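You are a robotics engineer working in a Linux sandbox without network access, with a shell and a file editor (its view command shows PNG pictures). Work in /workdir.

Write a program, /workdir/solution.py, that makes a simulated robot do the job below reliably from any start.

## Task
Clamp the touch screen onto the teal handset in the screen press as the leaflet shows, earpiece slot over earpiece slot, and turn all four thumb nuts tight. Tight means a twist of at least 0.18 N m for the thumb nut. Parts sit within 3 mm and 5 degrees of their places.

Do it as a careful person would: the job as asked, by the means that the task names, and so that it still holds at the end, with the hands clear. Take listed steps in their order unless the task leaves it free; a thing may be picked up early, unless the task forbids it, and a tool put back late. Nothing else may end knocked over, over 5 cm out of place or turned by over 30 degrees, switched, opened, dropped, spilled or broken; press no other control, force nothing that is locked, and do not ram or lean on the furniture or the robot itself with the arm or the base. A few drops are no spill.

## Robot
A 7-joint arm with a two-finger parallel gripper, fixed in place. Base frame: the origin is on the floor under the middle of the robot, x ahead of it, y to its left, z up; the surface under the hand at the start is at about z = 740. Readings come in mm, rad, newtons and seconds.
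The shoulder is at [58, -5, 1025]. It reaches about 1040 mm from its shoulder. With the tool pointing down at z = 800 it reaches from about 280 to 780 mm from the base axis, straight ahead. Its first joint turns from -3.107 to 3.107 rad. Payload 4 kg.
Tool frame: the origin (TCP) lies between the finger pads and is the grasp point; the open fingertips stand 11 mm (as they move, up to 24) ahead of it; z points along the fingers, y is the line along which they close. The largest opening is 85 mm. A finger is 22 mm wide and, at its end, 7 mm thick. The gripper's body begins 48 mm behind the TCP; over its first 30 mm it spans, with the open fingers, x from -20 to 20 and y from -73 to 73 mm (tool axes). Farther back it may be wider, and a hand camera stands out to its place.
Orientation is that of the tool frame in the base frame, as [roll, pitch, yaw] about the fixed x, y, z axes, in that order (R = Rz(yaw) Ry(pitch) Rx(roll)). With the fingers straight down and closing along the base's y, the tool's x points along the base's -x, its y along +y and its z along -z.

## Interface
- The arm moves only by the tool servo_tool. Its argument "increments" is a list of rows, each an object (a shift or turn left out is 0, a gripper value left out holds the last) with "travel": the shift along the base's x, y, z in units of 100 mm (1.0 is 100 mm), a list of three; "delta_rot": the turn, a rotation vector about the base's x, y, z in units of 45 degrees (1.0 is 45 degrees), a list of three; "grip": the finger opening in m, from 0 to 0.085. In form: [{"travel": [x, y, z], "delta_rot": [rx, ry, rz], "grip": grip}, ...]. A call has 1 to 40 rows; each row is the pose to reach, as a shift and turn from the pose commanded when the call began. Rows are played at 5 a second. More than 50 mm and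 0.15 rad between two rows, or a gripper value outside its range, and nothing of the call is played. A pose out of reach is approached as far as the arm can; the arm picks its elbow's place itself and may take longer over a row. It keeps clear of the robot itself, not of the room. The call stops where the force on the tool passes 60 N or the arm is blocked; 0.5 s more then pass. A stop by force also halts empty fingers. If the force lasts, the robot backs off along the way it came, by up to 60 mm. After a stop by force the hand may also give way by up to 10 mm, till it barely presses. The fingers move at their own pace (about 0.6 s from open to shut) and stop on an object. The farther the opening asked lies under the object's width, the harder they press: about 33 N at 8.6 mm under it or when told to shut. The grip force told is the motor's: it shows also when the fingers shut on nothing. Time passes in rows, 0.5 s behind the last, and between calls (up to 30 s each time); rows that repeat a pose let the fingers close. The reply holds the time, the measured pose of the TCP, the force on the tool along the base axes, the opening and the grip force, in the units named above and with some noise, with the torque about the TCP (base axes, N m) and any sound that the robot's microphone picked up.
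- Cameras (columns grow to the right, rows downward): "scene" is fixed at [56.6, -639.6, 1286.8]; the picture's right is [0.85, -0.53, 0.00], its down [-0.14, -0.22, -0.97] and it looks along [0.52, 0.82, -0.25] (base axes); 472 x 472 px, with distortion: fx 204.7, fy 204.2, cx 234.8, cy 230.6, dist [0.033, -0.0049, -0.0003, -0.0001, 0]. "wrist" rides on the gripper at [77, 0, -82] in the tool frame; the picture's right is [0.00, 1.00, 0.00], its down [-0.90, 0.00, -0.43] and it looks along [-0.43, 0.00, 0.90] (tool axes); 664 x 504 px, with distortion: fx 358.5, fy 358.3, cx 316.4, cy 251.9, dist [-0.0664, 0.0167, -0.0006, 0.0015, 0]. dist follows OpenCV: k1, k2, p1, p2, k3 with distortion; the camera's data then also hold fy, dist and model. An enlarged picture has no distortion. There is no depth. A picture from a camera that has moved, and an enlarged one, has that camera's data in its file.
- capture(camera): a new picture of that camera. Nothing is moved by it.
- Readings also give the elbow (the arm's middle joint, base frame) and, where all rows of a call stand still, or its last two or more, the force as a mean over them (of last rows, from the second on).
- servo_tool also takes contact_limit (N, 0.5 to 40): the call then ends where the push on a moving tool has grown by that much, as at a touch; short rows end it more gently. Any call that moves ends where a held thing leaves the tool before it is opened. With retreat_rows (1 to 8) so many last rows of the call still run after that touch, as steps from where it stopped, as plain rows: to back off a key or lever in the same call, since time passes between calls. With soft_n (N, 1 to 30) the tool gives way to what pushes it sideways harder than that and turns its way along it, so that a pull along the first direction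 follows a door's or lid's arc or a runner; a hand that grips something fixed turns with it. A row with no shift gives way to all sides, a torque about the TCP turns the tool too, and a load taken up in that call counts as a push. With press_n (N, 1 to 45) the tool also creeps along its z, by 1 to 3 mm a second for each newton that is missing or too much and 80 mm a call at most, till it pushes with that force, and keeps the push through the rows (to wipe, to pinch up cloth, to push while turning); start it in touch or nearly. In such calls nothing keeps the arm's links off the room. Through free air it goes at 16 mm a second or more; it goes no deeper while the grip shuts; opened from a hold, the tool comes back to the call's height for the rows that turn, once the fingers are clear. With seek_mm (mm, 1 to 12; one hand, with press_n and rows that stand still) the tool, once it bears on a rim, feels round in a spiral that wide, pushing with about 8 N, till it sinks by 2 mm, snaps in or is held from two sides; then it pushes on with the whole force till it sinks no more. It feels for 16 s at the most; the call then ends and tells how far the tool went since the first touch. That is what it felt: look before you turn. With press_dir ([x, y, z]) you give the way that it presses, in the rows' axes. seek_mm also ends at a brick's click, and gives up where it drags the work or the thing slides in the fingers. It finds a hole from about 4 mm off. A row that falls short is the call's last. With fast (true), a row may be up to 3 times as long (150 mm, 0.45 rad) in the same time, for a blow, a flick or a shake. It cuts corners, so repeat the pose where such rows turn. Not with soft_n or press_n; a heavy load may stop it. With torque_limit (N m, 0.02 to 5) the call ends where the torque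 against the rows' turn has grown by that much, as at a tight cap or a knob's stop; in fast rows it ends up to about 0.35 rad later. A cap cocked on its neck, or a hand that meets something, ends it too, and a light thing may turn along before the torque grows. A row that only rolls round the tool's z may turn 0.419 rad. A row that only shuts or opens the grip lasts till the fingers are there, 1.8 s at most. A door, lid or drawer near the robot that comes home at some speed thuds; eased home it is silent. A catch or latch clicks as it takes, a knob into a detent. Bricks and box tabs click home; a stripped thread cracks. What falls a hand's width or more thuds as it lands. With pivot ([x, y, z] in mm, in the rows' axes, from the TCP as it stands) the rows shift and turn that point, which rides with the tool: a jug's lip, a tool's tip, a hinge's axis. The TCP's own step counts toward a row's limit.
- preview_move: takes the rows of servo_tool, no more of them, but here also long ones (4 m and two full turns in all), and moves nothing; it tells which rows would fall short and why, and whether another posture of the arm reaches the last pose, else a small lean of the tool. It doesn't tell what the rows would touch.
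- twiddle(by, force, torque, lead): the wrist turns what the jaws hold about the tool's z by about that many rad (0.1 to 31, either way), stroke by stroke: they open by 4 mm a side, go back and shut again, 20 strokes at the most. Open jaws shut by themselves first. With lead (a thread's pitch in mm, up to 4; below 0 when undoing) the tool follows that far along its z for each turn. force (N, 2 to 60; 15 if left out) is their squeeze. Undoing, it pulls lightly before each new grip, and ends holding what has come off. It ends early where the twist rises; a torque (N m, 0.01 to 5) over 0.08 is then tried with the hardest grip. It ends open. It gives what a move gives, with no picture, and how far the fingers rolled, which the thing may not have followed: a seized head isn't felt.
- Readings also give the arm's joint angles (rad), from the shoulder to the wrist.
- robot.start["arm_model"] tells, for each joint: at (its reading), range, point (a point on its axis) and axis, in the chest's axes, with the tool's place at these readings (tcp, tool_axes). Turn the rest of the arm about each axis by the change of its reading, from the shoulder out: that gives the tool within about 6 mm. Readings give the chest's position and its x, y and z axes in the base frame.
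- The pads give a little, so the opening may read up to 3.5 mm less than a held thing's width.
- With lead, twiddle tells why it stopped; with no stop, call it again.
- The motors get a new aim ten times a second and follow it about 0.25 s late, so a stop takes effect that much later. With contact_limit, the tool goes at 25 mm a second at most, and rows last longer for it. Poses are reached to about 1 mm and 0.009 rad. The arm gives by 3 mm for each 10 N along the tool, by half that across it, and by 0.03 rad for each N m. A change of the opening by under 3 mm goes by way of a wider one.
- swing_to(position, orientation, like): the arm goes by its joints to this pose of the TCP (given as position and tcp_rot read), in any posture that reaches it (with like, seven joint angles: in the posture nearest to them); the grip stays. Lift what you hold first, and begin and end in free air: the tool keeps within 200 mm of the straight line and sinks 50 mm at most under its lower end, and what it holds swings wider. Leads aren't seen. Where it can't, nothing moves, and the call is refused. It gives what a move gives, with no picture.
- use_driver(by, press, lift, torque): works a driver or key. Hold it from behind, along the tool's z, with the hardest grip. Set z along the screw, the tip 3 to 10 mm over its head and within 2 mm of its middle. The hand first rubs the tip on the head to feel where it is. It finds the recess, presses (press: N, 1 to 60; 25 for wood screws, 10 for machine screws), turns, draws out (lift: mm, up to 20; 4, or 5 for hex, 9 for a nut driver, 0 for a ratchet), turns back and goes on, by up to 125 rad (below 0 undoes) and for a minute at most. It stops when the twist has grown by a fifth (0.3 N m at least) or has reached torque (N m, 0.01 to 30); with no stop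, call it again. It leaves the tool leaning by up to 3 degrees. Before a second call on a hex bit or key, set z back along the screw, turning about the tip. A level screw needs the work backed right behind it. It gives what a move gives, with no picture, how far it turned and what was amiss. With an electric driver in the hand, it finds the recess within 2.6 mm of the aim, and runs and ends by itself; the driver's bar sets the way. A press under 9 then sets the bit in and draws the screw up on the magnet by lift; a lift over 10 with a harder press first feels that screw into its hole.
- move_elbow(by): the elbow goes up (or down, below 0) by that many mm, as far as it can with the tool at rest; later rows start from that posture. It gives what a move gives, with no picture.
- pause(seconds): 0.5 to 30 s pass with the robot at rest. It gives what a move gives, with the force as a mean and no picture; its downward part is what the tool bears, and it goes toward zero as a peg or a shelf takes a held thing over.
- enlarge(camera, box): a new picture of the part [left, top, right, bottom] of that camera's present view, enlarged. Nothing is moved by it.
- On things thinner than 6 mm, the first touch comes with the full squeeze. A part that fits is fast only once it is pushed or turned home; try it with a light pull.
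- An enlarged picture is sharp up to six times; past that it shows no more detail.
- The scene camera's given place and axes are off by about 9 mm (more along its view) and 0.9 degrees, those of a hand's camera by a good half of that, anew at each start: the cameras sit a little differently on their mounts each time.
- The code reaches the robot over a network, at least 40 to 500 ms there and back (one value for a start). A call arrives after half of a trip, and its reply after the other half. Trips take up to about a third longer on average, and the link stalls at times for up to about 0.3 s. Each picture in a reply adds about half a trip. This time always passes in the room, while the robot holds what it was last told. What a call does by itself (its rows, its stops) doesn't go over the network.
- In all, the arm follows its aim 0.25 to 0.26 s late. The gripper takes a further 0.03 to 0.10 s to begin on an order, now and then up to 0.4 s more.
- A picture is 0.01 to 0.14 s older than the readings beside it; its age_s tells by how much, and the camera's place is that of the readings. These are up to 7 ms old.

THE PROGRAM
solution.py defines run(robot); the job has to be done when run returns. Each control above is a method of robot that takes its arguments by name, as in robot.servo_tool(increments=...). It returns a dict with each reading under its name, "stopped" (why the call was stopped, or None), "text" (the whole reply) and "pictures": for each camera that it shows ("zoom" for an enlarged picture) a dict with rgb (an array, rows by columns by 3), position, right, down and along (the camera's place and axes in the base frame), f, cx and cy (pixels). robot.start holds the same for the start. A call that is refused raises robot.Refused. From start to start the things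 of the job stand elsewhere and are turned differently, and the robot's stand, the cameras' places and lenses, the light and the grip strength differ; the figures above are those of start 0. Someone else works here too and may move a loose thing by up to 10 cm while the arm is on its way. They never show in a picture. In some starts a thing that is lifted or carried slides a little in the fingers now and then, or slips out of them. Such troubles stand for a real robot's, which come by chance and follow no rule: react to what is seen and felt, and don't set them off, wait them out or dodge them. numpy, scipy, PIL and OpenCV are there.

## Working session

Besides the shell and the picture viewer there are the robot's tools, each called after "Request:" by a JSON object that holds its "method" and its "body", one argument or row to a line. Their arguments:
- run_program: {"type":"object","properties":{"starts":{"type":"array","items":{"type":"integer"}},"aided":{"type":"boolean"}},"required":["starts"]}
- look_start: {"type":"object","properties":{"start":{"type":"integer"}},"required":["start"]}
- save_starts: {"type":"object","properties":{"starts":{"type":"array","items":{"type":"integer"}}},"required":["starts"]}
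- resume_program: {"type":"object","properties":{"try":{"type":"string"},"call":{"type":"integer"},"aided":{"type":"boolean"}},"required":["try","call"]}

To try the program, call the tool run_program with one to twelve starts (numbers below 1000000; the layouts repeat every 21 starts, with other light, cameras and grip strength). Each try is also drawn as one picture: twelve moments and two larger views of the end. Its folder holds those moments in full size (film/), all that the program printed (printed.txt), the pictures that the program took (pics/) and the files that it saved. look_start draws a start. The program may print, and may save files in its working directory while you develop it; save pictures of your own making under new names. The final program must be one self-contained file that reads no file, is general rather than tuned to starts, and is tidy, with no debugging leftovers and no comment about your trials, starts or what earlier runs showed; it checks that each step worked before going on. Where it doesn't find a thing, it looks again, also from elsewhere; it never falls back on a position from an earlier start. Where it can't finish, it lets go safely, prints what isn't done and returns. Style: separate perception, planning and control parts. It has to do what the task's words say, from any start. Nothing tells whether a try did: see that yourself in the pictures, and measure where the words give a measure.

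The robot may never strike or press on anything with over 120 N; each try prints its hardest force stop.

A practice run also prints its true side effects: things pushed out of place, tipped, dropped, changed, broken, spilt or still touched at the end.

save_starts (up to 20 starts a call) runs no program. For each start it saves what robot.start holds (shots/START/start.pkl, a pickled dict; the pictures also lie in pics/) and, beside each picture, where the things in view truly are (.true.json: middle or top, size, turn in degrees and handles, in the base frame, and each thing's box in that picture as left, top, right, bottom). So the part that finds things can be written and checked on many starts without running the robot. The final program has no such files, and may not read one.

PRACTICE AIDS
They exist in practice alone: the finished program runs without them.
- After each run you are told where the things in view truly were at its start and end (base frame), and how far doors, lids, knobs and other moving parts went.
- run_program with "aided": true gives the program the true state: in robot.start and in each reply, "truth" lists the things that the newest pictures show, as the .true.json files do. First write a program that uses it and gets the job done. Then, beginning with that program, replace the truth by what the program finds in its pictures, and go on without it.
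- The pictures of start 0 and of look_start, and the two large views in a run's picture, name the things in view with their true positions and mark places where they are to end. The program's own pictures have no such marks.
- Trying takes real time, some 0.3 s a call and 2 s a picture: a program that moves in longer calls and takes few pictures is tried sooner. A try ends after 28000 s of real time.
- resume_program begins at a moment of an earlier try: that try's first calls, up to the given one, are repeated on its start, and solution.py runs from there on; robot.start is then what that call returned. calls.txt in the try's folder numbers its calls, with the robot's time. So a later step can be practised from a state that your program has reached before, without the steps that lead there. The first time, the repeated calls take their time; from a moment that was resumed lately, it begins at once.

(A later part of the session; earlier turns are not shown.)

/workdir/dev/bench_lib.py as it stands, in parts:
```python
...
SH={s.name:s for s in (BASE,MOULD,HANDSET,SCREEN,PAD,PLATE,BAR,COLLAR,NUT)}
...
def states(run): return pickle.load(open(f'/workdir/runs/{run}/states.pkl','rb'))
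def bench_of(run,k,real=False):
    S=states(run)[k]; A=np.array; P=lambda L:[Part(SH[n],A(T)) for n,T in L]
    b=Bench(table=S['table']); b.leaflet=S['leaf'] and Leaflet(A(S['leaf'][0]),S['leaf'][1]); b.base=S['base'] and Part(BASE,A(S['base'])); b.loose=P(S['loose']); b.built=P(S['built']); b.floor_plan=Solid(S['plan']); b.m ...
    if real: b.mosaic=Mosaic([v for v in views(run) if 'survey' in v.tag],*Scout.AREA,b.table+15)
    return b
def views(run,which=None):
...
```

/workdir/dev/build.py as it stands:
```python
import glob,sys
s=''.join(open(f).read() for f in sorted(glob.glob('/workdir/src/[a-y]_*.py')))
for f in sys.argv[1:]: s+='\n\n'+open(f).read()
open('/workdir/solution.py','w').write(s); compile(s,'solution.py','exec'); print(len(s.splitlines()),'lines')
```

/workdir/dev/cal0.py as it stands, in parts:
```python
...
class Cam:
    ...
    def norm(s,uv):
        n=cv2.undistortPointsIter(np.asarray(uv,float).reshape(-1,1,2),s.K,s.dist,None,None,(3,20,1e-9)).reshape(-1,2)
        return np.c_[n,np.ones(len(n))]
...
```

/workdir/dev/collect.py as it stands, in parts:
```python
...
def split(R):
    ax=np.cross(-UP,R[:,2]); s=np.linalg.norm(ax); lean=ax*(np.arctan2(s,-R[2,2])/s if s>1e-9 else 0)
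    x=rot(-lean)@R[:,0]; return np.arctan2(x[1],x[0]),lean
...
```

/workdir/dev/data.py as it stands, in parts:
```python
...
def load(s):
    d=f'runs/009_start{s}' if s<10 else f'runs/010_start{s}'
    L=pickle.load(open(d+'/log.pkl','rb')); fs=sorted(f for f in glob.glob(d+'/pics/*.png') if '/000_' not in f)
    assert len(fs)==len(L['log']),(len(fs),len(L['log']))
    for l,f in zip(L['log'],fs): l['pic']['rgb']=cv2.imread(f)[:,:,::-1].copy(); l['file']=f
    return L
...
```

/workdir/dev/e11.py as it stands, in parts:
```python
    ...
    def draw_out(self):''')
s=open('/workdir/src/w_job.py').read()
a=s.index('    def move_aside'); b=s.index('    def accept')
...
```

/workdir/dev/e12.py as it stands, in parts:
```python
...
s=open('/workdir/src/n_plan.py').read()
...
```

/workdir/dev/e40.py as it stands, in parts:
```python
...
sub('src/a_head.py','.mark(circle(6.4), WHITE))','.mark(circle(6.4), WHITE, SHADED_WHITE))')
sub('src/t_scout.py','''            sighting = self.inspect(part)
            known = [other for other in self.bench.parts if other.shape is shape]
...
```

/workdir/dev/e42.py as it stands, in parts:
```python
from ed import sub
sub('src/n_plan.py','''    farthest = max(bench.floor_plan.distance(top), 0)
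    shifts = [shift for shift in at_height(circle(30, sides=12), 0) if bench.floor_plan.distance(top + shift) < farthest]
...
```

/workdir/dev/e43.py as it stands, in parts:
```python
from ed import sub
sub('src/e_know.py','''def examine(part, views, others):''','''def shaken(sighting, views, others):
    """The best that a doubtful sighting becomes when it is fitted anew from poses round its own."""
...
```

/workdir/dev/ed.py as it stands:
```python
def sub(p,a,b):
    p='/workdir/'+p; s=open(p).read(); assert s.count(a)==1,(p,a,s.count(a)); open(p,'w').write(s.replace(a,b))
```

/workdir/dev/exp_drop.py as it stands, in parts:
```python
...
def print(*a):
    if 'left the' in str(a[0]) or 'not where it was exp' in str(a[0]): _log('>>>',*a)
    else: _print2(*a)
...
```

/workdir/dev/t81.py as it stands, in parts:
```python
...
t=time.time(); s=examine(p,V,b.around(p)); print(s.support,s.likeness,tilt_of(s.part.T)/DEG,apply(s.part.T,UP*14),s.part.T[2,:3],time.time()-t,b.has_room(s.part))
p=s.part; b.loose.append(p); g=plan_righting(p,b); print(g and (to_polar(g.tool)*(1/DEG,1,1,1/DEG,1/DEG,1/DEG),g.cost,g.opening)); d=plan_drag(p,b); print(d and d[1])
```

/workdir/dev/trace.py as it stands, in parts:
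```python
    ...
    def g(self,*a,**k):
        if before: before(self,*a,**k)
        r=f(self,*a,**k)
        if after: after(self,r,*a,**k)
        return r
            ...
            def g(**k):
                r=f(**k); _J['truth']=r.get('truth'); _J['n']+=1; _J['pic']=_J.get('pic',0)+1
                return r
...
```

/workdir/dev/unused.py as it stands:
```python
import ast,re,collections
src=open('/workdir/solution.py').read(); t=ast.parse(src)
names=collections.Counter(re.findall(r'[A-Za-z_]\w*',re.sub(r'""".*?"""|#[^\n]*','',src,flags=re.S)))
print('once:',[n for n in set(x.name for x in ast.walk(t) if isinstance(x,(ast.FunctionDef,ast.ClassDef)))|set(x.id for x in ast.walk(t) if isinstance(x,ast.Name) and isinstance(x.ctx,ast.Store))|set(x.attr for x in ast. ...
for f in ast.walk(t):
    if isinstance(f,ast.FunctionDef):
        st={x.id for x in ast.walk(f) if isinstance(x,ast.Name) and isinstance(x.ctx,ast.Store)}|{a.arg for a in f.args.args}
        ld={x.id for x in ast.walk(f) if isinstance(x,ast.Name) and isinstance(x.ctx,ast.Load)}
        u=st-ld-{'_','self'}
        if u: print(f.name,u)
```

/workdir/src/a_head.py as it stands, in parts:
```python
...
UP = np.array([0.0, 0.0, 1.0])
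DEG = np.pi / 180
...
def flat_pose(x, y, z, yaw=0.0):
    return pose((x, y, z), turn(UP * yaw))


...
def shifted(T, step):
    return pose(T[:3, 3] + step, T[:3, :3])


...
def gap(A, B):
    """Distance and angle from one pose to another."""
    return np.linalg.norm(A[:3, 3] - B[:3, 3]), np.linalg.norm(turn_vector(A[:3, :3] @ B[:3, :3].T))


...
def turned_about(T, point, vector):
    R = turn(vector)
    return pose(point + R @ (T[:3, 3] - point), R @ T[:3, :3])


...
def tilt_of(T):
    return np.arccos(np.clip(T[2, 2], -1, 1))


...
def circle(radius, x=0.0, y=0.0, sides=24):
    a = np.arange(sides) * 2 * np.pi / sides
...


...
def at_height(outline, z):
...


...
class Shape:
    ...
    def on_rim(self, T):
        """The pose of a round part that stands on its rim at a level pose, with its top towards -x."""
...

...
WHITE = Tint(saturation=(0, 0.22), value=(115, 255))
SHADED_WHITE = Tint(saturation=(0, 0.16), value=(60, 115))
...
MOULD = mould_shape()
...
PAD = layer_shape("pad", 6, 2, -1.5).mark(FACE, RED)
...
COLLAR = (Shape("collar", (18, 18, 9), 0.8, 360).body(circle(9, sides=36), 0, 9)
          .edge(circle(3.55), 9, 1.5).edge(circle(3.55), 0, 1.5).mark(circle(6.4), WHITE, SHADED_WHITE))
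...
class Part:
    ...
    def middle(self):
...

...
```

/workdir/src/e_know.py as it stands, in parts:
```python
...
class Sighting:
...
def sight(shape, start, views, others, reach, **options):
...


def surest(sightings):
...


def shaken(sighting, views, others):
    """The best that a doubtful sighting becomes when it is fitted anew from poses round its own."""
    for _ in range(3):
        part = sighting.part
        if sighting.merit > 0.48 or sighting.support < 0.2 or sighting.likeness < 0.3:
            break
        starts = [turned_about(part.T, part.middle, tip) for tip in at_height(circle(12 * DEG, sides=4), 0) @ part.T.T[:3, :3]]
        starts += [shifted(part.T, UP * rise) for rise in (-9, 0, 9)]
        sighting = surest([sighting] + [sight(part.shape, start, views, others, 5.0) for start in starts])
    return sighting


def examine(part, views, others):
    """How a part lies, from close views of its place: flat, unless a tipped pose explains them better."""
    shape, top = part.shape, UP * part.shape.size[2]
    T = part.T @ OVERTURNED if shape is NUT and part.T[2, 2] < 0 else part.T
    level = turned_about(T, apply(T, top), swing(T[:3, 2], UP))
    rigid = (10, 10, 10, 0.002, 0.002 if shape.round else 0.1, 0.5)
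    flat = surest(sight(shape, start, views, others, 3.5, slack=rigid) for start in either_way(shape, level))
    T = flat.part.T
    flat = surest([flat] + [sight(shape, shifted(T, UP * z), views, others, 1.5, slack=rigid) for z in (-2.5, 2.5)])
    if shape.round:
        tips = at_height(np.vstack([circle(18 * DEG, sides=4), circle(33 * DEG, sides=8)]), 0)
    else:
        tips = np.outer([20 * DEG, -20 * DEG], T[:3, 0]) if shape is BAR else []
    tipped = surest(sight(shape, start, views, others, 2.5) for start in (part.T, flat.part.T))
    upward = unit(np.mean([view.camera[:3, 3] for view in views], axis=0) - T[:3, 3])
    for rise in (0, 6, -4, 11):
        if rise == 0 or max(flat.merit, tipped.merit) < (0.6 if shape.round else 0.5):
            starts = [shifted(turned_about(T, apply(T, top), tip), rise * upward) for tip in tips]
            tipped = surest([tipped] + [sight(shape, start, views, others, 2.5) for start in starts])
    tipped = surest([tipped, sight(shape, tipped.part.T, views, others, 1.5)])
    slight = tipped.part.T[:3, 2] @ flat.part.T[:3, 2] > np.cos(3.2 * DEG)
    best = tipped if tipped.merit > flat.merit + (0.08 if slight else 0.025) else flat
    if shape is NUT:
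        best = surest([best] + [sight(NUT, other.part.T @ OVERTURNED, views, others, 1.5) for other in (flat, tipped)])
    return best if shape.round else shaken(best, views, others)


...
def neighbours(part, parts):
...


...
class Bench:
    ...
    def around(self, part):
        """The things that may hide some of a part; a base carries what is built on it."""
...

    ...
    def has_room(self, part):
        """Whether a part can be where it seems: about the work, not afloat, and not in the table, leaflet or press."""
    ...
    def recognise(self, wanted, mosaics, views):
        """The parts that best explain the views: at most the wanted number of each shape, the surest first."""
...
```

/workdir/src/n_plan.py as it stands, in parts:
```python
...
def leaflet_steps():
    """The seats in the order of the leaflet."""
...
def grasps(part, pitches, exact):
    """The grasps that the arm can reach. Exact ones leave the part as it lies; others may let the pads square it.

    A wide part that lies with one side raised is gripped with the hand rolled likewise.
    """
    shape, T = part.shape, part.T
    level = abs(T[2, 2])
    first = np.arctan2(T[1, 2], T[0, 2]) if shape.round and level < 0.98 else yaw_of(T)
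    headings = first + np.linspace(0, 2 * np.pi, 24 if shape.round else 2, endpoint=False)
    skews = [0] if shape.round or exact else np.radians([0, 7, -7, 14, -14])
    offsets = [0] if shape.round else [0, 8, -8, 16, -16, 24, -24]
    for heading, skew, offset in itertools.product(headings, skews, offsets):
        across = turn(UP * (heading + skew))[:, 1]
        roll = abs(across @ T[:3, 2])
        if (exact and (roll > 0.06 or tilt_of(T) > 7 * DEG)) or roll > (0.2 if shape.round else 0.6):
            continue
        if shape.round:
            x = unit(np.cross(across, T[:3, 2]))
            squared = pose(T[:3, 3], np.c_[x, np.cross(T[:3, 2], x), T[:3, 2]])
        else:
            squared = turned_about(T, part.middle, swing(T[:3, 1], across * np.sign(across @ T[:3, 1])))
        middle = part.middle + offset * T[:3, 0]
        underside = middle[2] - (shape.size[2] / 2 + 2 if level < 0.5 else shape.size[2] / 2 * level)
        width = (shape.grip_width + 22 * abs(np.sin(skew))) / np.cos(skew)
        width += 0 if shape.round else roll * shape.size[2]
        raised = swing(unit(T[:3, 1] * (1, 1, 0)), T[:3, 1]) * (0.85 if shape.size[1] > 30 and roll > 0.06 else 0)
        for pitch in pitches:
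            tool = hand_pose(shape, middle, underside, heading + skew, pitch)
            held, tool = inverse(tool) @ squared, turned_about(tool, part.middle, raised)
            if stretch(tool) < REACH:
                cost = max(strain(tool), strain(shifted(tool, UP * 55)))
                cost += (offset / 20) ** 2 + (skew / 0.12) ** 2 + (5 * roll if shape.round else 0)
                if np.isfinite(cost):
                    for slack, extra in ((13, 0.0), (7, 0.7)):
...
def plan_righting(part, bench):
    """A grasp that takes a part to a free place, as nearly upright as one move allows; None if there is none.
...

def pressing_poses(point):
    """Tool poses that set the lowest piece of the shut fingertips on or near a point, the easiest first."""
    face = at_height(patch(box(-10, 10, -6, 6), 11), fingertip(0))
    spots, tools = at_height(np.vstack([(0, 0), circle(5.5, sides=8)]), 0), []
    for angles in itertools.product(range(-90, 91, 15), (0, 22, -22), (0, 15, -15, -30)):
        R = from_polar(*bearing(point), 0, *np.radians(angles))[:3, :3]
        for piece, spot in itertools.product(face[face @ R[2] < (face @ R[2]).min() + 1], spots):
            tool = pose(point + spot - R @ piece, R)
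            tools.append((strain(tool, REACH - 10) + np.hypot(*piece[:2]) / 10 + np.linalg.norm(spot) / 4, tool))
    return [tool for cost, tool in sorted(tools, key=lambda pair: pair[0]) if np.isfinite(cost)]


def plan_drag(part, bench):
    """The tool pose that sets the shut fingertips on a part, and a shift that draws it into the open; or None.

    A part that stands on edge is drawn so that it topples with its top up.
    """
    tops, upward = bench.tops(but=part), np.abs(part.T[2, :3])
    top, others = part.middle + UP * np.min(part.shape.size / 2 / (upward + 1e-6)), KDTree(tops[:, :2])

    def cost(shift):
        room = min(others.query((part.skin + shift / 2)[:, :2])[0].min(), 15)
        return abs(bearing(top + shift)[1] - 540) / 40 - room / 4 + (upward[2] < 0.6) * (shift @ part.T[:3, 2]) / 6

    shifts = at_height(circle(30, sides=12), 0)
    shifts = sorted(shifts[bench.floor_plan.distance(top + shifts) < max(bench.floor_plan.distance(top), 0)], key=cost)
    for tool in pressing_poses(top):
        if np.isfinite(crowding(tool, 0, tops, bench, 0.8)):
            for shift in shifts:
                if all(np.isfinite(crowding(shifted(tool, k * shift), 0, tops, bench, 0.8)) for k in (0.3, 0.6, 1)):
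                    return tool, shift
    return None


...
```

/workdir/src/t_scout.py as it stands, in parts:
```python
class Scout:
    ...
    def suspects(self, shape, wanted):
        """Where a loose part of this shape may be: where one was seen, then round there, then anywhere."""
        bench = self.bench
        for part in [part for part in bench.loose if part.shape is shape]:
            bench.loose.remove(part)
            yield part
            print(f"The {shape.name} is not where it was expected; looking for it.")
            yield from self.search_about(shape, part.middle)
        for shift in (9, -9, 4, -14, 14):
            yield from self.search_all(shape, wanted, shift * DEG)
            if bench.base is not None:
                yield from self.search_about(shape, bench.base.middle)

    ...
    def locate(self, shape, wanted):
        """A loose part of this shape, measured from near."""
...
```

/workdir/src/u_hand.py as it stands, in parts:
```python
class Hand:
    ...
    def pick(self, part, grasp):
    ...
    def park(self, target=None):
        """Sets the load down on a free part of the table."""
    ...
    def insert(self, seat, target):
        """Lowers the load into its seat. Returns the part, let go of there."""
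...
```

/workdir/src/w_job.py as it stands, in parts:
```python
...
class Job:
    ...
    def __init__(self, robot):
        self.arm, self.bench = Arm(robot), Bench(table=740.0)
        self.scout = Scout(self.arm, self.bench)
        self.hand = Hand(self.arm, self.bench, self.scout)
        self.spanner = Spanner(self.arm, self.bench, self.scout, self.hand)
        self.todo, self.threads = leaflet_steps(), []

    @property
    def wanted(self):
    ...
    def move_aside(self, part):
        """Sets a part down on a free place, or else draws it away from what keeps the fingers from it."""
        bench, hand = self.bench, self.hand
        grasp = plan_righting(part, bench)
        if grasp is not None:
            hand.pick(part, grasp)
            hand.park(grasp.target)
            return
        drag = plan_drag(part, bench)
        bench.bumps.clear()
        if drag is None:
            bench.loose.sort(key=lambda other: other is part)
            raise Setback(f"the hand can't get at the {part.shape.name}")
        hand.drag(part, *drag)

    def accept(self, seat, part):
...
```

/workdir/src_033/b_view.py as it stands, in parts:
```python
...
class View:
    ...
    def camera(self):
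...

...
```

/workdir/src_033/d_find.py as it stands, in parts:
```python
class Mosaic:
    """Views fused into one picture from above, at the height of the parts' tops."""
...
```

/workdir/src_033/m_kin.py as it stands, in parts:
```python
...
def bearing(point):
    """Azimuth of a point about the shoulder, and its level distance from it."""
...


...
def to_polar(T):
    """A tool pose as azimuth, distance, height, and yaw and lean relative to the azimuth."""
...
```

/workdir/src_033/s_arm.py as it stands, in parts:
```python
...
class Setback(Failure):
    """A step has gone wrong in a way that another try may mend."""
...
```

View /workdir/view/v81b.png

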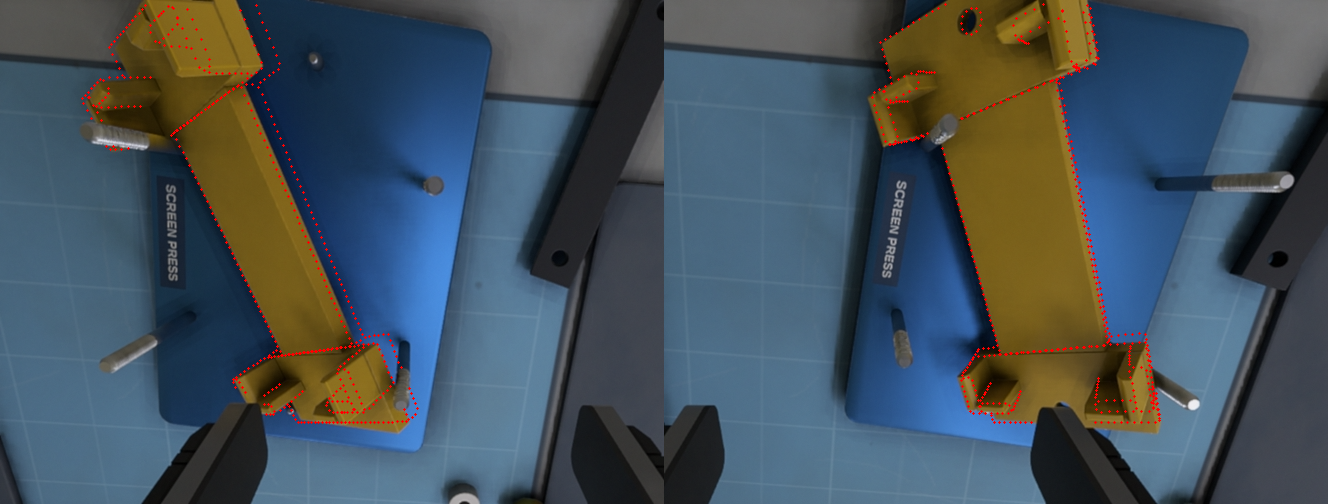

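```bash
cd /workdir; cat > dev/t81c.py <<'E'
exec(open('/workdir/dev/bench_lib.py').read())
run='035_start81'; V=views(run,[40,41]); b=bench_of(run,max(states(run)))
b.loose=[p for p in b.loose if p.shape is not MOULD]
R=pickle.load(open(f'/workdir/runs/{run}/views.pkl','rb')); T=R[41]['items'][-1][1]; p=Part(MOULD,T)
for reach in (2.5,5,8):
 for roll in (-20,-10,10,20):
  out=[]
  for dz in (-7,0,7):
        T0=turned_about(T,p.middle,T[:3,:3]@np.radians([roll,0,0])); s=sight(MOULD,shifted(T0,UP*dz),V,b.around(p),reach)
        out.append((round(float(s.support),2),round(tilt_of(s.part.T)/DEG)))
  print(reach,roll,out)
E
python3 dev/t81c.py
```

```text
2.5 -20 [(0.53, 39), (0.53, 39), (0.53, 39)]
2.5 -10 [(0.32, 30), (0.53, 39), (0.53, 39)]
2.5 10 [(0.34, 27), (0.3, 29), (0.22, 25)]
2.5 20 [(0.23, 17), (0.33, 27), (0.19, 15)]
5 -20 [(0.53, 39), (0.53, 39), (0.53, 39)]
5 -10 [(0.31, 30), (0.32, 30), (0.32, 30)]
5 10 [(0.31, 30), (0.31, 30), (0.31, 30)]
5 20 [(0.31, 29), (0.31, 30), (0.31, 30)]
8 -20 [(0.31, 30), (0.32, 30), (0.32, 30)]
8 -10 [(0.31, 30), (0.31, 30), (0.32, 30)]
8 10 [(0.31, 30), (0.31, 30), (0.31, 30)]
8 20 [(0.31, 30), (0.31, 30), (0.31, 30)]
```

```bash
cd /workdir; cat > dev/e44.py <<'E'
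from ed import sub
sub('src/e_know.py','''        starts = [turned_about(part.T, part.middle, tip) for tip in at_height(circle(12 * DEG, sides=4), 0) @ part.T.T[:3, :3]]
        starts += [shifted(part.T, UP * rise) for rise in (-9, 0, 9)]
        sighting = surest([sighting] + [sight(part.shape, start, views, others, 5.0) for start in starts])
''','''        tips = np.radians([(20, 0, 0), (-20, 0, 0), (0, 8, 0), (0, -8, 0)]) @ part.T[:3, :3].T
        starts = [shifted(turned_about(part.T, part.middle, tip), UP * rise) for tip in tips for rise in (-4, 4)]
        sighting = surest([sighting] + [sight(part.shape, start, views, others, 2.5) for start in starts])
''')
sub('src/e_know.py','''    for _ in range(3):
        part = sighting.part
''','''    for _ in range(2):
        part = sighting.part
''')
sub('src/t_scout.py','for shift in (9, -9, 4, -14, 14):','for shift in (-9, 3, -14, -4):')
sub('src/n_plan.py','''def pressing_poses(point):''','''def blocking_part(part, bench):
    """A loose neighbour without which the hand could get at a part; None if there is none."""
    for other in sorted(neighbours(part, bench.loose), key=lambda other: gap(other.T, part.T)[0])[:3]:
        if plan_righting(part, replace(bench, loose=[p for p in bench.loose if p is not other])) is not None:
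            return other
    return None


def pressing_poses(point):''')
sub('src/n_plan.py','''def plan_drag(part, bench):
    """The tool pose that sets the shut fingertips on a part, and a shift that draws it into the open; or None.

    A part that stands on edge is drawn so that it topples with its top up.
''','''def plan_drag(part, bench, tried):
    """The tool pose that sets the shut fingertips on a part, and a shift that draws it into the open; or None.

    A part that stands on edge is drawn so that it topples with its top up. Shifts already tried come last.
''')
sub('src/n_plan.py','''        room = min(others.query((part.skin + shift / 2)[:, :2])[0].min(), 15)
        return abs(bearing(top + shift)[1] - 540) / 40 - room / 4 + (upward[2] < 0.6) * (shift @ part.T[:3, 2]) / 6
''','''        room = min(others.query((part.skin + shift / 2)[:, :2])[0].min(), 15)
        topple = (upward[2] < 0.6) * (shift @ part.T[:3, 2])
        repeats = sum(np.linalg.norm(shift - earlier) < 20 for earlier in tried)
        return abs(bearing(top + shift)[1] - 540) / 40 - room / 4 + topple / 6 + 2 * repeats
''')
sub('src/w_job.py','''        """Sets a part down on a free place, or else draws it away from what keeps the fingers from it."""
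        bench, hand = self.bench, self.hand
        grasp = plan_righting(part, bench)
        if grasp is not None:
            hand.pick(part, grasp)
            hand.park(grasp.target)
            return
        drag = plan_drag(part, bench)
        bench.bumps.clear()
        if drag is None:
            bench.loose.sort(key=lambda other: other is part)
            raise Setback(f"the hand can't get at the {part.shape.name}")
        hand.drag(part, *drag)
''','''        """Sets a part down on a free place; failing that, the part that blocks it; failing that, draws it out."""
        bench = self.bench
        if self.set_down_elsewhere(part):
            return
        blocking = blocking_part(part, bench)
        if blocking is not None:
            bench.loose.sort(key=lambda other: other is not blocking)
            if self.set_down_elsewhere(self.scout.locate(blocking.shape, self.wanted)):
                return
        drag = plan_drag(part, bench, self.drags)
        bench.bumps.clear()
        if drag is None:
            bench.loose.sort(key=lambda other: other is part)
            raise Setback(f"the hand can't get at the {part.shape.name}")
        self.drags.append(drag[1])
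        self.hand.drag(part, *drag)

    def set_down_elsewhere(self, part):
        grasp = plan_righting(part, self.bench)
        if grasp is not None:
            self.hand.pick(part, grasp)
            self.hand.park(grasp.target)
        return grasp is not None
''')
sub('src/w_job.py','''        self.todo, self.threads = leaflet_steps(), []
''','''        self.todo, self.threads = leaflet_steps(), []
        self.drags = []  # the shifts by which the part now in hand was to be drawn out
''')
sub('src/w_job.py','''        bench.bumps.clear()
        self.todo.remove(seat)
''','''        bench.bumps.clear()
        self.drags.clear()
        self.todo.remove(seat)
''')
E
cd dev; python3 e44.py; cd ..; sed -i 's/plan_drag(p,b)/plan_drag(p,b,[])/' dev/t81.py; python3 dev/t81.py; cat > dev/t73.py <<'E'
exec(open('/workdir/dev/bench_lib.py').read())
run='035_start73'; S=states(run); b=bench_of(run,max(S),real=True)
R=pickle.load(open(f'/workdir/runs/{run}/views.pkl','rb')); T=R[153]['items'][-1][1]
b.loose=[p for p in b.loose if p.shape is not PAD]; p=Part(PAD,T); b.loose.insert(0,p); t=time.time()
print(plan_righting(p,b),time.time()-t); o=blocking_part(p,b); print(o and o.shape.name,time.time()-t)
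if o: g=plan_righting(o,b); print(g and (to_polar(g.tool)*(1/DEG,1,1,1/DEG,1/DEG,1/DEG),g.target[:3,3]))
tried=[]
for k in range(5):
    d=plan_drag(p,b,tried); print(d[1]); tried.append(d[1])
E
python3 dev/t73.py
```

```text
0.5273575586834974 1.0 38.5923765207144 [453.19 464.8  788.56] [-0.   -0.62  0.78] 2.351040840148926 True
None
[-15.   -25.98   0.  ]
None 8.179737567901611
plate 9.50609302520752
(array([ 70.1 , 701.52, 774.81,  69.37,   5.62,  -2.11]), array([585.66, 245.12, 740.15]))
[25.98 15.    0.  ]
[ 0. 30.  0.]
[25.98 15.    0.  ]
[ 15.   -25.98   0.  ]
[-25.98  15.     0.  ]
```

```bash
cd /workdir; cat > dev/e45.py <<'E'
from ed import sub
sub('src/n_plan.py','''    level = abs(T[2, 2])
    first =''','''    level, wide = abs(T[2, 2]), shape.size[1] > 30
    most_roll = 0.06 if exact else 0.2 if shape.round else 0.78 if wide else 0.6
    first =''')
sub('src/n_plan.py','''        if (exact and (roll > 0.06 or tilt_of(T) > 7 * DEG)) or roll > (0.2 if shape.round else 0.6):''','''        if roll > most_roll or (exact and tilt_of(T) > 7 * DEG):''')
sub('src/n_plan.py','(0.85 if shape.size[1] > 30 and roll > 0.06 else 0)','(0.85 if wide and roll > 0.06 else 0)')
sub('src/w_job.py','# the shifts by which the part now in hand was to be drawn out','# the shifts tried on the part whose turn it is')
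E
cd dev; python3 e45.py; cd ..; python3 dev/t81.py; python3 dev/build.py; awk 'length>120' solution.py; python3 dev/unused.py; for s in 69 77 78 79 80; do echo == $s; grep -E ">>>|DROP|DRAG" runs/035_start$s/trace.txt | cut -c1-60 | sed 's/>>> In place.*/OK/; s/>>> Setback: the .* has left the fingers./-/; s/>>> The .* is not where.*/?/' | tr '\n' ' '; echo; done
```

```text
0.5273575586834974 1.0 38.5923765207144 [453.19 464.8  788.56] [-0.   -0.62  0.78] 1.835829496383667 True
(array([ 50.44, 614.8 , 797.85,  18.49, -31.09, -10.46]), np.float64(1.472110431069199), np.float64(61.99018035447339))
[-15.   -25.98   0.  ]
2119 lines
once: []
== 69
DROP mould row 7 of 21 - ? - ? OK DROP handset row 15 of 16 - ? OK DROP screen row 6 of 18 - ? OK OK DROP plate row 14 of 17 - ? - ? OK DROP bar row 7 of 13 - ?        DRAG bar [356.74 456.52 770.25] [ 56.98 544.49 800.25 OK OK DROP collar row 6 of 15 - ? OK DROP collar row 7 of 9 - ? OK DROP collar row 14 of 20 - ? >>> Setback: the arm was stopped on its way (stopped in row  OK OK DROP nut row 12 of 30 - ? OK OK DROP nut row 6 of 13 - ? OK OK >>> Not done: tightening the nuts. 
== 77
OK OK DROP screen row 9 of 16 - ? OK OK OK DROP bar row 5 of 18 - ? OK DROP bar row 6 of 15 - ? OK DROP collar row 6 of 12 - ? OK OK DROP collar row 12 of 13 - ? OK DROP collar row 23 of 24 - ? OK OK DROP nut row 13 of 26 - ? OK DROP nut row 8 of 29 - ? >>> Setback: the nut lies askew in the fingers. OK DROP nut row 8 of 16 - ? OK >>> Not done: tightening the nuts. 
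== 78
OK DROP handset row 7 of 13 - ? OK DROP screen row 15 of 16 - ? OK OK DROP plate row 12 of 13 - ? OK DROP bar row 5 of 19 - ? OK DROP bar row 5 of 17 - ? OK OK ? OK DROP collar row 6 of 12 - ? OK OK OK DROP nut row 22 of 24 - OK DROP nut row 18 of 21 - ? OK DROP nut row 21 of 22 - OK >>> Not done: tightening the nuts. 
== 79
DROP mould row 13 of 25 - ? OK DROP handset row 10 of 13 - ? OK OK OK OK DROP bar row 6 of 19 - ? OK OK DROP collar row 5 of 11 - ? OK DROP collar row 7 of 16 - ? OK OK DROP collar row 5 of 17 - ? OK OK OK DROP nut row 21 of 23 - ? OK OK >>> Not done: tightening the nuts. 
== 80
DROP mould row 9 of 12 - OK DROP handset row 17 of 19 - ? OK OK DROP pad row 8 of 15 - ? OK OK DROP bar row 5 of 12 - ? OK DROP bar row 8 of 13 - ? OK DROP collar row 16 of 17 - ? OK DROP collar row 9 of 17 - ? OK DROP collar row 18 of 21 - ? OK DROP collar row 17 of 19 - ? OK DROP nut row 8 of 27 - ? OK >>> Setback: the fingers missed the nut. ? OK OK DROP nut row 13 of 22 - ? OK >>> Not done: tightening the nuts. 
```

```bash
cd /workdir; sed -n '/In place: collar 1/,/In place: collar 4/p' runs/035_start69/trace.txt | grep -E "examine collar|recognised \[\('collar|truth|>>>|DROP|grasp|DRAG|PARK|drag/(feel|bear)" | cut -c1-210 | head -70
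```

```text
>>> In place: collar 1.
       examine collar at [334.31 318.64 740.36] yaw -11.8 tilt 0.0 moved [-0.11  0.04  0.54] sup 0.77 lik 1.00
       truth [([729.0, 214.0, 749.0], -10.0, 0), ([334.0, 319.0, 744.0], 53.0, 0), ([426.0, 565.0, 806.0], 122.0, 0), ([512.0, 132.0, 749.0], 46.0, 0)]
       grasp collar polar [ 49.28 420.45 766.07  -1.08   0.     0.  ] open 31 cost 0.0 held [ 0.   -0.   25.72  0.    0.   -0.  ]
DROP collar row 7 of 9
>>> Setback: the collar has left the fingers.
       examine collar at [421.54 438.26 764.21] yaw 62.8 tilt 29.2 moved [-1.8   1.79 23.49] sup 0.50 lik 0.00
>>> The collar is not where it was expected; looking for it.
       recognised [('collar', [197.0, 606.0, 765.0]), ('collar', [579.0, 514.0, 742.0]), ('collar', [470.0, 530.0, 833.0])]
       examine collar at [205.48 600.08 744.89] yaw 166.0 tilt 93.1 moved [  4.85  -8.93 -20.32] sup 0.39 lik 0.38
       examine collar at [583.61 514.99 740.75] yaw -131.8 tilt 98.9 moved [ 1.8  -1.74 -2.38] sup 0.42 lik 0.17
       examine collar at [467.68 534.11 853.13] yaw -119.2 tilt 93.9 moved [-6.    1.3  19.36] sup 0.49 lik 0.38
       examine collar at [729.49 213.56 745.29] yaw -1.9 tilt 0.0 moved [-0.07 -0.5  -0.04] sup 0.82 lik 1.00
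       truth [([729.0, 214.0, 749.0], -10.0, 0), ([480.0, 383.0, 748.0], -105.0, 90), ([512.0, 132.0, 749.0], 46.0, 0)]
       grasp collar polar [ 17.69 702.64 772.02  10.44   1.09  -5.9 ] open 31 cost 0.1 held [-2.7  -0.   26.6   0.01 -5.99  0.  ]
>>> In place: collar 2.
       examine collar at [512.19 130.99 745.47] yaw 4.3 tilt 0.0 moved [-0.12 -0.26  0.23] sup 0.80 lik 1.00
       truth [([480.0, 383.0, 748.0], -105.0, 90), ([512.0, 132.0, 749.0], 46.0, 0)]
       grasp collar polar [ 16.15 470.78 771.19 -11.87   0.     0.  ] open 31 cost 0.0 held [-0.   -0.   25.72  0.   -0.01  0.  ]
DROP collar row 14 of 20
>>> Setback: the collar has left the fingers.
       examine collar at [425.16 454.28 760.13] yaw 79.5 tilt 72.2 moved [ 0.7   0.44 16.86] sup 0.59 lik 0.00
>>> The collar is not where it was expected; looking for it.
       recognised [('collar', [441.0, 642.0, 775.0]), ('collar', [208.0, 596.0, 773.0]), ('collar', [470.0, 530.0, 830.0]), ('collar', [466.0, 617.0, 775.0])]
       examine collar at [438.05 651.5  771.19] yaw -132.5 tilt 96.5 moved [-6.33  6.4  -3.97] sup 0.32 lik 0.50
       examine collar at [212.61 593.87 758.14] yaw 12.1 tilt 73.6 moved [  1.51  -5.27 -13.71] sup 0.39 lik 0.50
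       examine collar at [467.43 533.87 856.09] yaw 147.1 tilt 93.9 moved [-6.2   1.73 25.57] sup 0.51 lik 0.40
       examine collar at [475.68 623.7  738.57] yaw -76.6 tilt 102.0 moved [  6.46   3.6  -37.47] sup 0.29 lik 0.65
>>> Setback: the arm was stopped on its way (stopped in row 13: the arm was blocked (arm near the robot's body); the commanded pose is now the measured one).
       examine collar at [453.71 386.05 748.92] yaw -108.2 tilt 90.2 moved [ 0.18 -0.13  0.27] sup 0.67 lik 1.00
       truth [([480.0, 383.0, 748.0], -105.0, 90), ([458.0, 385.0, 748.0], -109.0, 90)]
       grasp collar polar [ 43.51 556.03 770.2  -62.12  29.17  15.43] open 31 cost 5.9 held [  3.16  -0.    23.33  -0.   -57.16  -0.  ]
       PARK (array([556.73, 258.58, 740.15]), 'tilt 0')
       examine collar at [558.07 257.29 745.04] yaw 126.5 tilt 0.0 moved [ 0.47 -0.47  1.84] sup 0.81 lik 1.00
       truth [([558.0, 258.0, 749.0], -26.0, 0)]
       grasp collar polar [ 27.32 560.6  770.76  -5.78   0.     0.  ] open 31 cost 0.0 held [-0.   -0.   25.72  0.   -0.01  0.  ]
>>> In place: collar 3.
       examine collar at [483.53 381.27 744.65] yaw -15.8 tilt 37.8 moved [-0.2  -0.55  1.43] sup 0.28 lik 0.81
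       recognised [('collar', [481.0, 383.0, 749.0])]
       examine collar at [483.59 381.37 744.71] yaw 7.8 tilt 38.0 moved [-0.23 -0.72 -0.72] sup 0.27 lik 0.83
       examine collar at [483.71 381.4  744.55] yaw -15.8 tilt 38.2 moved [-0.09  0.02  1.73] sup 0.27 lik 0.81
       recognised [('collar', [481.0, 382.0, 748.0])]
       examine collar at [483.83 381.38 745.25] yaw -9.2 tilt 38.1 moved [-0.18 -0.08  0.58] sup 0.28 lik 0.83
       examine collar at [476.27 383.71 748.5 ] yaw -104.4 tilt 90.2 moved [-0.15 -0.39 -0.21] sup 0.67 lik 1.00
       truth [([480.0, 383.0, 748.0], -105.0, 90)]
       grasp collar polar [ 41.81 571.55 769.78 -57.09  27.7   17.93] open 31 cost 5.9 held [  3.15   0.    23.33   0.   -57.24   0.  ]
       PARK (array([556.73, 258.58, 740.15]), 'tilt 0')
       examine collar at [558.65 256.97 745.42] yaw 127.1 tilt 0.0 moved [ 0.84 -1.08  2.23] sup 0.83 lik 1.00
       truth [([558.0, 257.0, 749.0], -24.0, 0)]
       grasp collar polar [ 27.26 560.97 771.14  -5.15   0.     0.  ] open 31 cost 0.0 held [-0.   -0.   25.72  0.01 -0.01  0.  ]
>>> In place: collar 4.
```

```bash
cd /workdir; cat > dev/t69.py <<'E'
exec(open('/workdir/dev/bench_lib.py').read())
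import re
# every search_about for a collar in the stress runs: where is the real one ranked, with and without the shaded tint?
for run in sys.argv[1:]:
    R=pickle.load(open(f'/workdir/runs/{run}/views.pkl','rb')); S=states(run); L=open(f'/workdir/runs/{run}/trace.txt').read().split('\n')
    idx=[i for i,r in enumerate(R) if 'search_about' in r['tag']]
    for j in range(0,len(idx)-3,4):
        g=idx[j:j+4]; call=R[g[0]]['call']; k=max(s for s in S if s<=call)
        if not 5<=S[k]['todo']<=8: continue
        b=bench_of(run,k); V=views(run,g); truth=[]
        for i in g:
            T=R[i]['truth']; T=T if isinstance(T,list) else T['things']; truth+=[(tuple(x['centre']),x['tilt']) for x in T if 'collar' in x['name']]
        b.loose=[p for p in b.loose if p.shape is not COLLAR or any(np.linalg.norm(p.middle[:2]-t[0][:2])<5 for t in truth)]
        lost=[t for t in set(truth) if all(np.linalg.norm(p.middle[:2]-t[0][:2])>5 for p in b.parts if p.shape is COLLAR)]
        eye=np.mean([v.camera[:3,3] for v in V],axis=0); ray=np.mean([v.camera[:3,2] for v in V],axis=0); point=eye+ray*(b.table-eye[2])/ray[2]
        on_press=np.linalg.norm(b.base.middle[:2]-point[:2])<300
        M=[Mosaic(V,point[:2]-230,point[:2]+230,b.table+h) for h in ((15,30,45,60,75) if on_press else (15,))]
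        out=[]
        for tints in ((WHITE,),(WHITE,SHADED_WHITE)):
            COLLAR.marks[0]=(COLLAR.marks[0][0],tints); F=b.recognise({COLLAR:4},M,V)
            out.append(''.join('R' if any(np.linalg.norm(p.middle[:2]-t[0][:2])<8 for t in lost) else 'x' for p in F))
        print(run,call,lost,out,flush=True)
E
(timeout 500 python3 dev/t69.py 035_start69 035_start77 035_start78 > /tmp/s0.txt 2>&1 &) ; timeout 500 python3 dev/t69.py 035_start80 035_start79 > /tmp/s1.txt 2>&1; sleep 3; cat /tmp/s0.txt /tmp/s1.txt
```

```text
035_start69 553 [((501.0, 390.0, 744.0), 0)] ['Rxxx', 'Rxxx']
035_start69 607 [((480.0, 383.0, 748.0), 90)] ['xxxx', 'xxxx']
035_start69 669 [((480.0, 383.0, 748.0), 90), ((458.0, 385.0, 748.0), 90)] ['RRx', 'Rxx']
035_start69 855 [((480.0, 383.0, 748.0), 90)] ['Rx', 'R']
035_start69 916 [((480.0, 383.0, 748.0), 90)] ['x', 'R']
035_start80 434 [((523.0, 435.0, 744.0), 0)] ['xx', 'xxxx']
035_start80 484 [((501.0, 323.0, 744.0), 0)] ['Rxxx', 'Rxxx']
035_start80 534 [((334.0, 407.0, 794.0), 180)] ['Rxx', 'Rxxx']
035_start80 589 [((479.0, 368.0, 744.0), 180)] ['R', 'Rxxx']
035_start79 343 [((428.0, 310.0, 744.0), 180)] ['R', 'Rx']
035_start79 391 [((538.0, 362.0, 749.0), 0)] ['Rx', 'RxxR']
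035_start79 462 [((621.0, 430.0, 744.0), 0)] ['Rxx', 'Rxx']
```

```bash
cd /workdir; python3 - <<'E'
s=open('src/e_know.py').read()
a=s.index('def shaken'); b=s.index('def examine')
s=s[:a]+'''def shaken(sighting, views, others):
    """A doubtful sighting, or else a clear one that is found from far more tipped poses at its place."""
    part, shape = sighting.part, sighting.part.shape
    if sighting.merit > 0.48 or sighting.support < 0.2 or sighting.likeness < 0.3:
        return sighting
    if shape.round:
        foot = part.middle - UP * shape.radius
        starts = [shape.on_rim(flat_pose(*foot, yaw)) for yaw in np.arange(0, 360, 30) * DEG]
    else:
        tips = np.radians([(20, 0, 0), (-20, 0, 0), (0, 8, 0), (0, -8, 0)]) @ part.T[:3, :3].T
        starts = [shifted(turned_about(part.T, part.middle, tip), UP * rise) for tip in tips for rise in (-4, 4)]
    best = surest(sight(shape, start, views, others, 2.5) for start in starts)
    return surest([sighting, best]) if best.support > (0.6 if shape.round else 0.48) else sighting


'''+s[b:]
s=s.replace("return best if shape.round else shaken(best, views, others)","return shaken(best, views, others)")
open('src/e_know.py','w').write(s)
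E
cat > dev/t_shake.py <<'E'
exec(open('/workdir/dev/bench_lib.py').read())
import re
for run in sys.argv[1:]:
    R=pickle.load(open(f'/workdir/runs/{run}/views.pkl','rb')); S=states(run); looks=[]; n=0
    for l in open(f'/workdir/runs/{run}/trace.txt'):
        m=re.search(r'look #(\d+)',l)
        if m: looks.append(int(m.group(1)))
        m=re.search(r'examine (\w+) at .* tilt (\S+) .* sup (\S+) lik (\S+)',l)
        if m and m.group(1)!='base':
            sup,lik=float(m.group(3)),float(m.group(4))
            if sup*min(1,0.3+lik)>0.48 or sup<0.2 or lik<0.3 or (m.group(1)=='bar' and float(m.group(2))>60): continue
            n+=1
            if n>9: break
            g=looks[-2:]; V=views(run,g); k=max(s for s in S if s<=R[g[0]]['call']); b=bench_of(run,k); p=Part(SH[m.group(1)],R[g[1]]['items'][-1][1])
            b.loose=[q for q in b.loose if q.shape is not p.shape]
            s=shaken(Sighting(p,sup,lik),V,b.around(p)); T=R[g[1]]['truth']; T=T if isinstance(T,list) else T['things']
            d=sorted((round(float(np.linalg.norm(s.part.middle[:2]-x['centre'][:2]))),x['tilt']) for x in T if p.shape.name in x['name'])[:1]
            print(run[:3]+run[-2:],p.shape.name,sup,lik,'->','%.2f %.2f tilt %.0f'%(s.support,s.likeness,tilt_of(s.part.T)/DEG) if s.part is not p else 'same',d,b.has_room(s.part),flush=True)
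E
(timeout 500 python3 dev/t_shake.py 035_start69 035_start73 035_start77 035_start78 035_start79 035_start80 > /tmp/s0.txt 2>&1 &) ; timeout 500 python3 dev/t_shake.py 034_start69 034_start73 034_start74 034_start75 034_start76 034_start72 > /tmp/s1.txt 2>&1; sleep 8; cat /tmp/s0.txt /tmp/s1.txt | grep -v same; cat /tmp/s0.txt /tmp/s1.txt | grep -c same
```

```text
03569 bar 0.48 0.97 -> 0.71 1.00 tilt 0 [(0, 0)] True
03569 collar 0.28 0.81 -> 0.67 0.69 tilt 90 [(1, 90)] True
03569 collar 0.27 0.83 -> 0.69 0.73 tilt 90 [(1, 90)] True
03573 pad 0.33 1.0 -> 0.78 1.00 tilt 14 [(0, 14)] True
03577 collar 0.27 0.83 -> 0.69 1.00 tilt 90 [(1, 90)] True
03473 collar 0.6 0.5 -> 0.60 0.92 tilt 114 [] False
24
```

```bash
cd /workdir; python3 dev/build.py; awk 'length>120' solution.py; python3 dev/unused.py; python3 -m pyflakes solution.py 2>&1 | head; python3 -c "import solution"; python3 dev/t81.py; python3 dev/t73.py | head -3; grep -n -i -E "trial|start [0-9]|debug|open\(|pickle|truth" solution.py; timeout 300 python3 dev/mc_plan.py 5 3 | tail -8; rm -rf src_036; cp -r src src_036; md5sum solution.py
```

```text
2122 lines
once: []
python3.13: No module named pyflakes
0.5273575586834974 1.0 38.5923765207144 [453.19 464.8  788.56] [-0.   -0.62  0.78] 2.7710587978363037 True
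(array([ 50.44, 614.8 , 797.85,  18.49, -31.09, -10.46]), np.float64(1.472110431069199), np.float64(61.99018035447339))
[-15.   -25.98   0.  ]
None 7.480582237243652
plate 8.317768573760986
(array([ 70.1 , 701.52, 774.81,  69.37,   5.62,  -2.11]), array([585.66, 245.12, 740.15]))
82080871097cfca22d4a057cd7873544  solution.py
multiprocessing.pool.RemoteTraceback: 
"""
Traceback (most recent call last):
  File "/workdir/dev/mc_plan.py", line 38, in one
    dr=plan_drag(part,b)
TypeError: plan_drag() missing 1 required positional argument: 'tried'
"""

The above exception was the direct cause of the following exception:

Traceback (most recent call last):
  File "/workdir/dev/mc_plan.py", line 48, in <module>
    with Pool(2) as p: R=sum(p.map(one,RUNS[:int(sys.argv[2])]),[])
                             ~~~~~^^^^^^^^^^^^^^^^^^^^^^^^^^^^^
TypeError: plan_drag() missing 1 required positional argument: 'tried'
```

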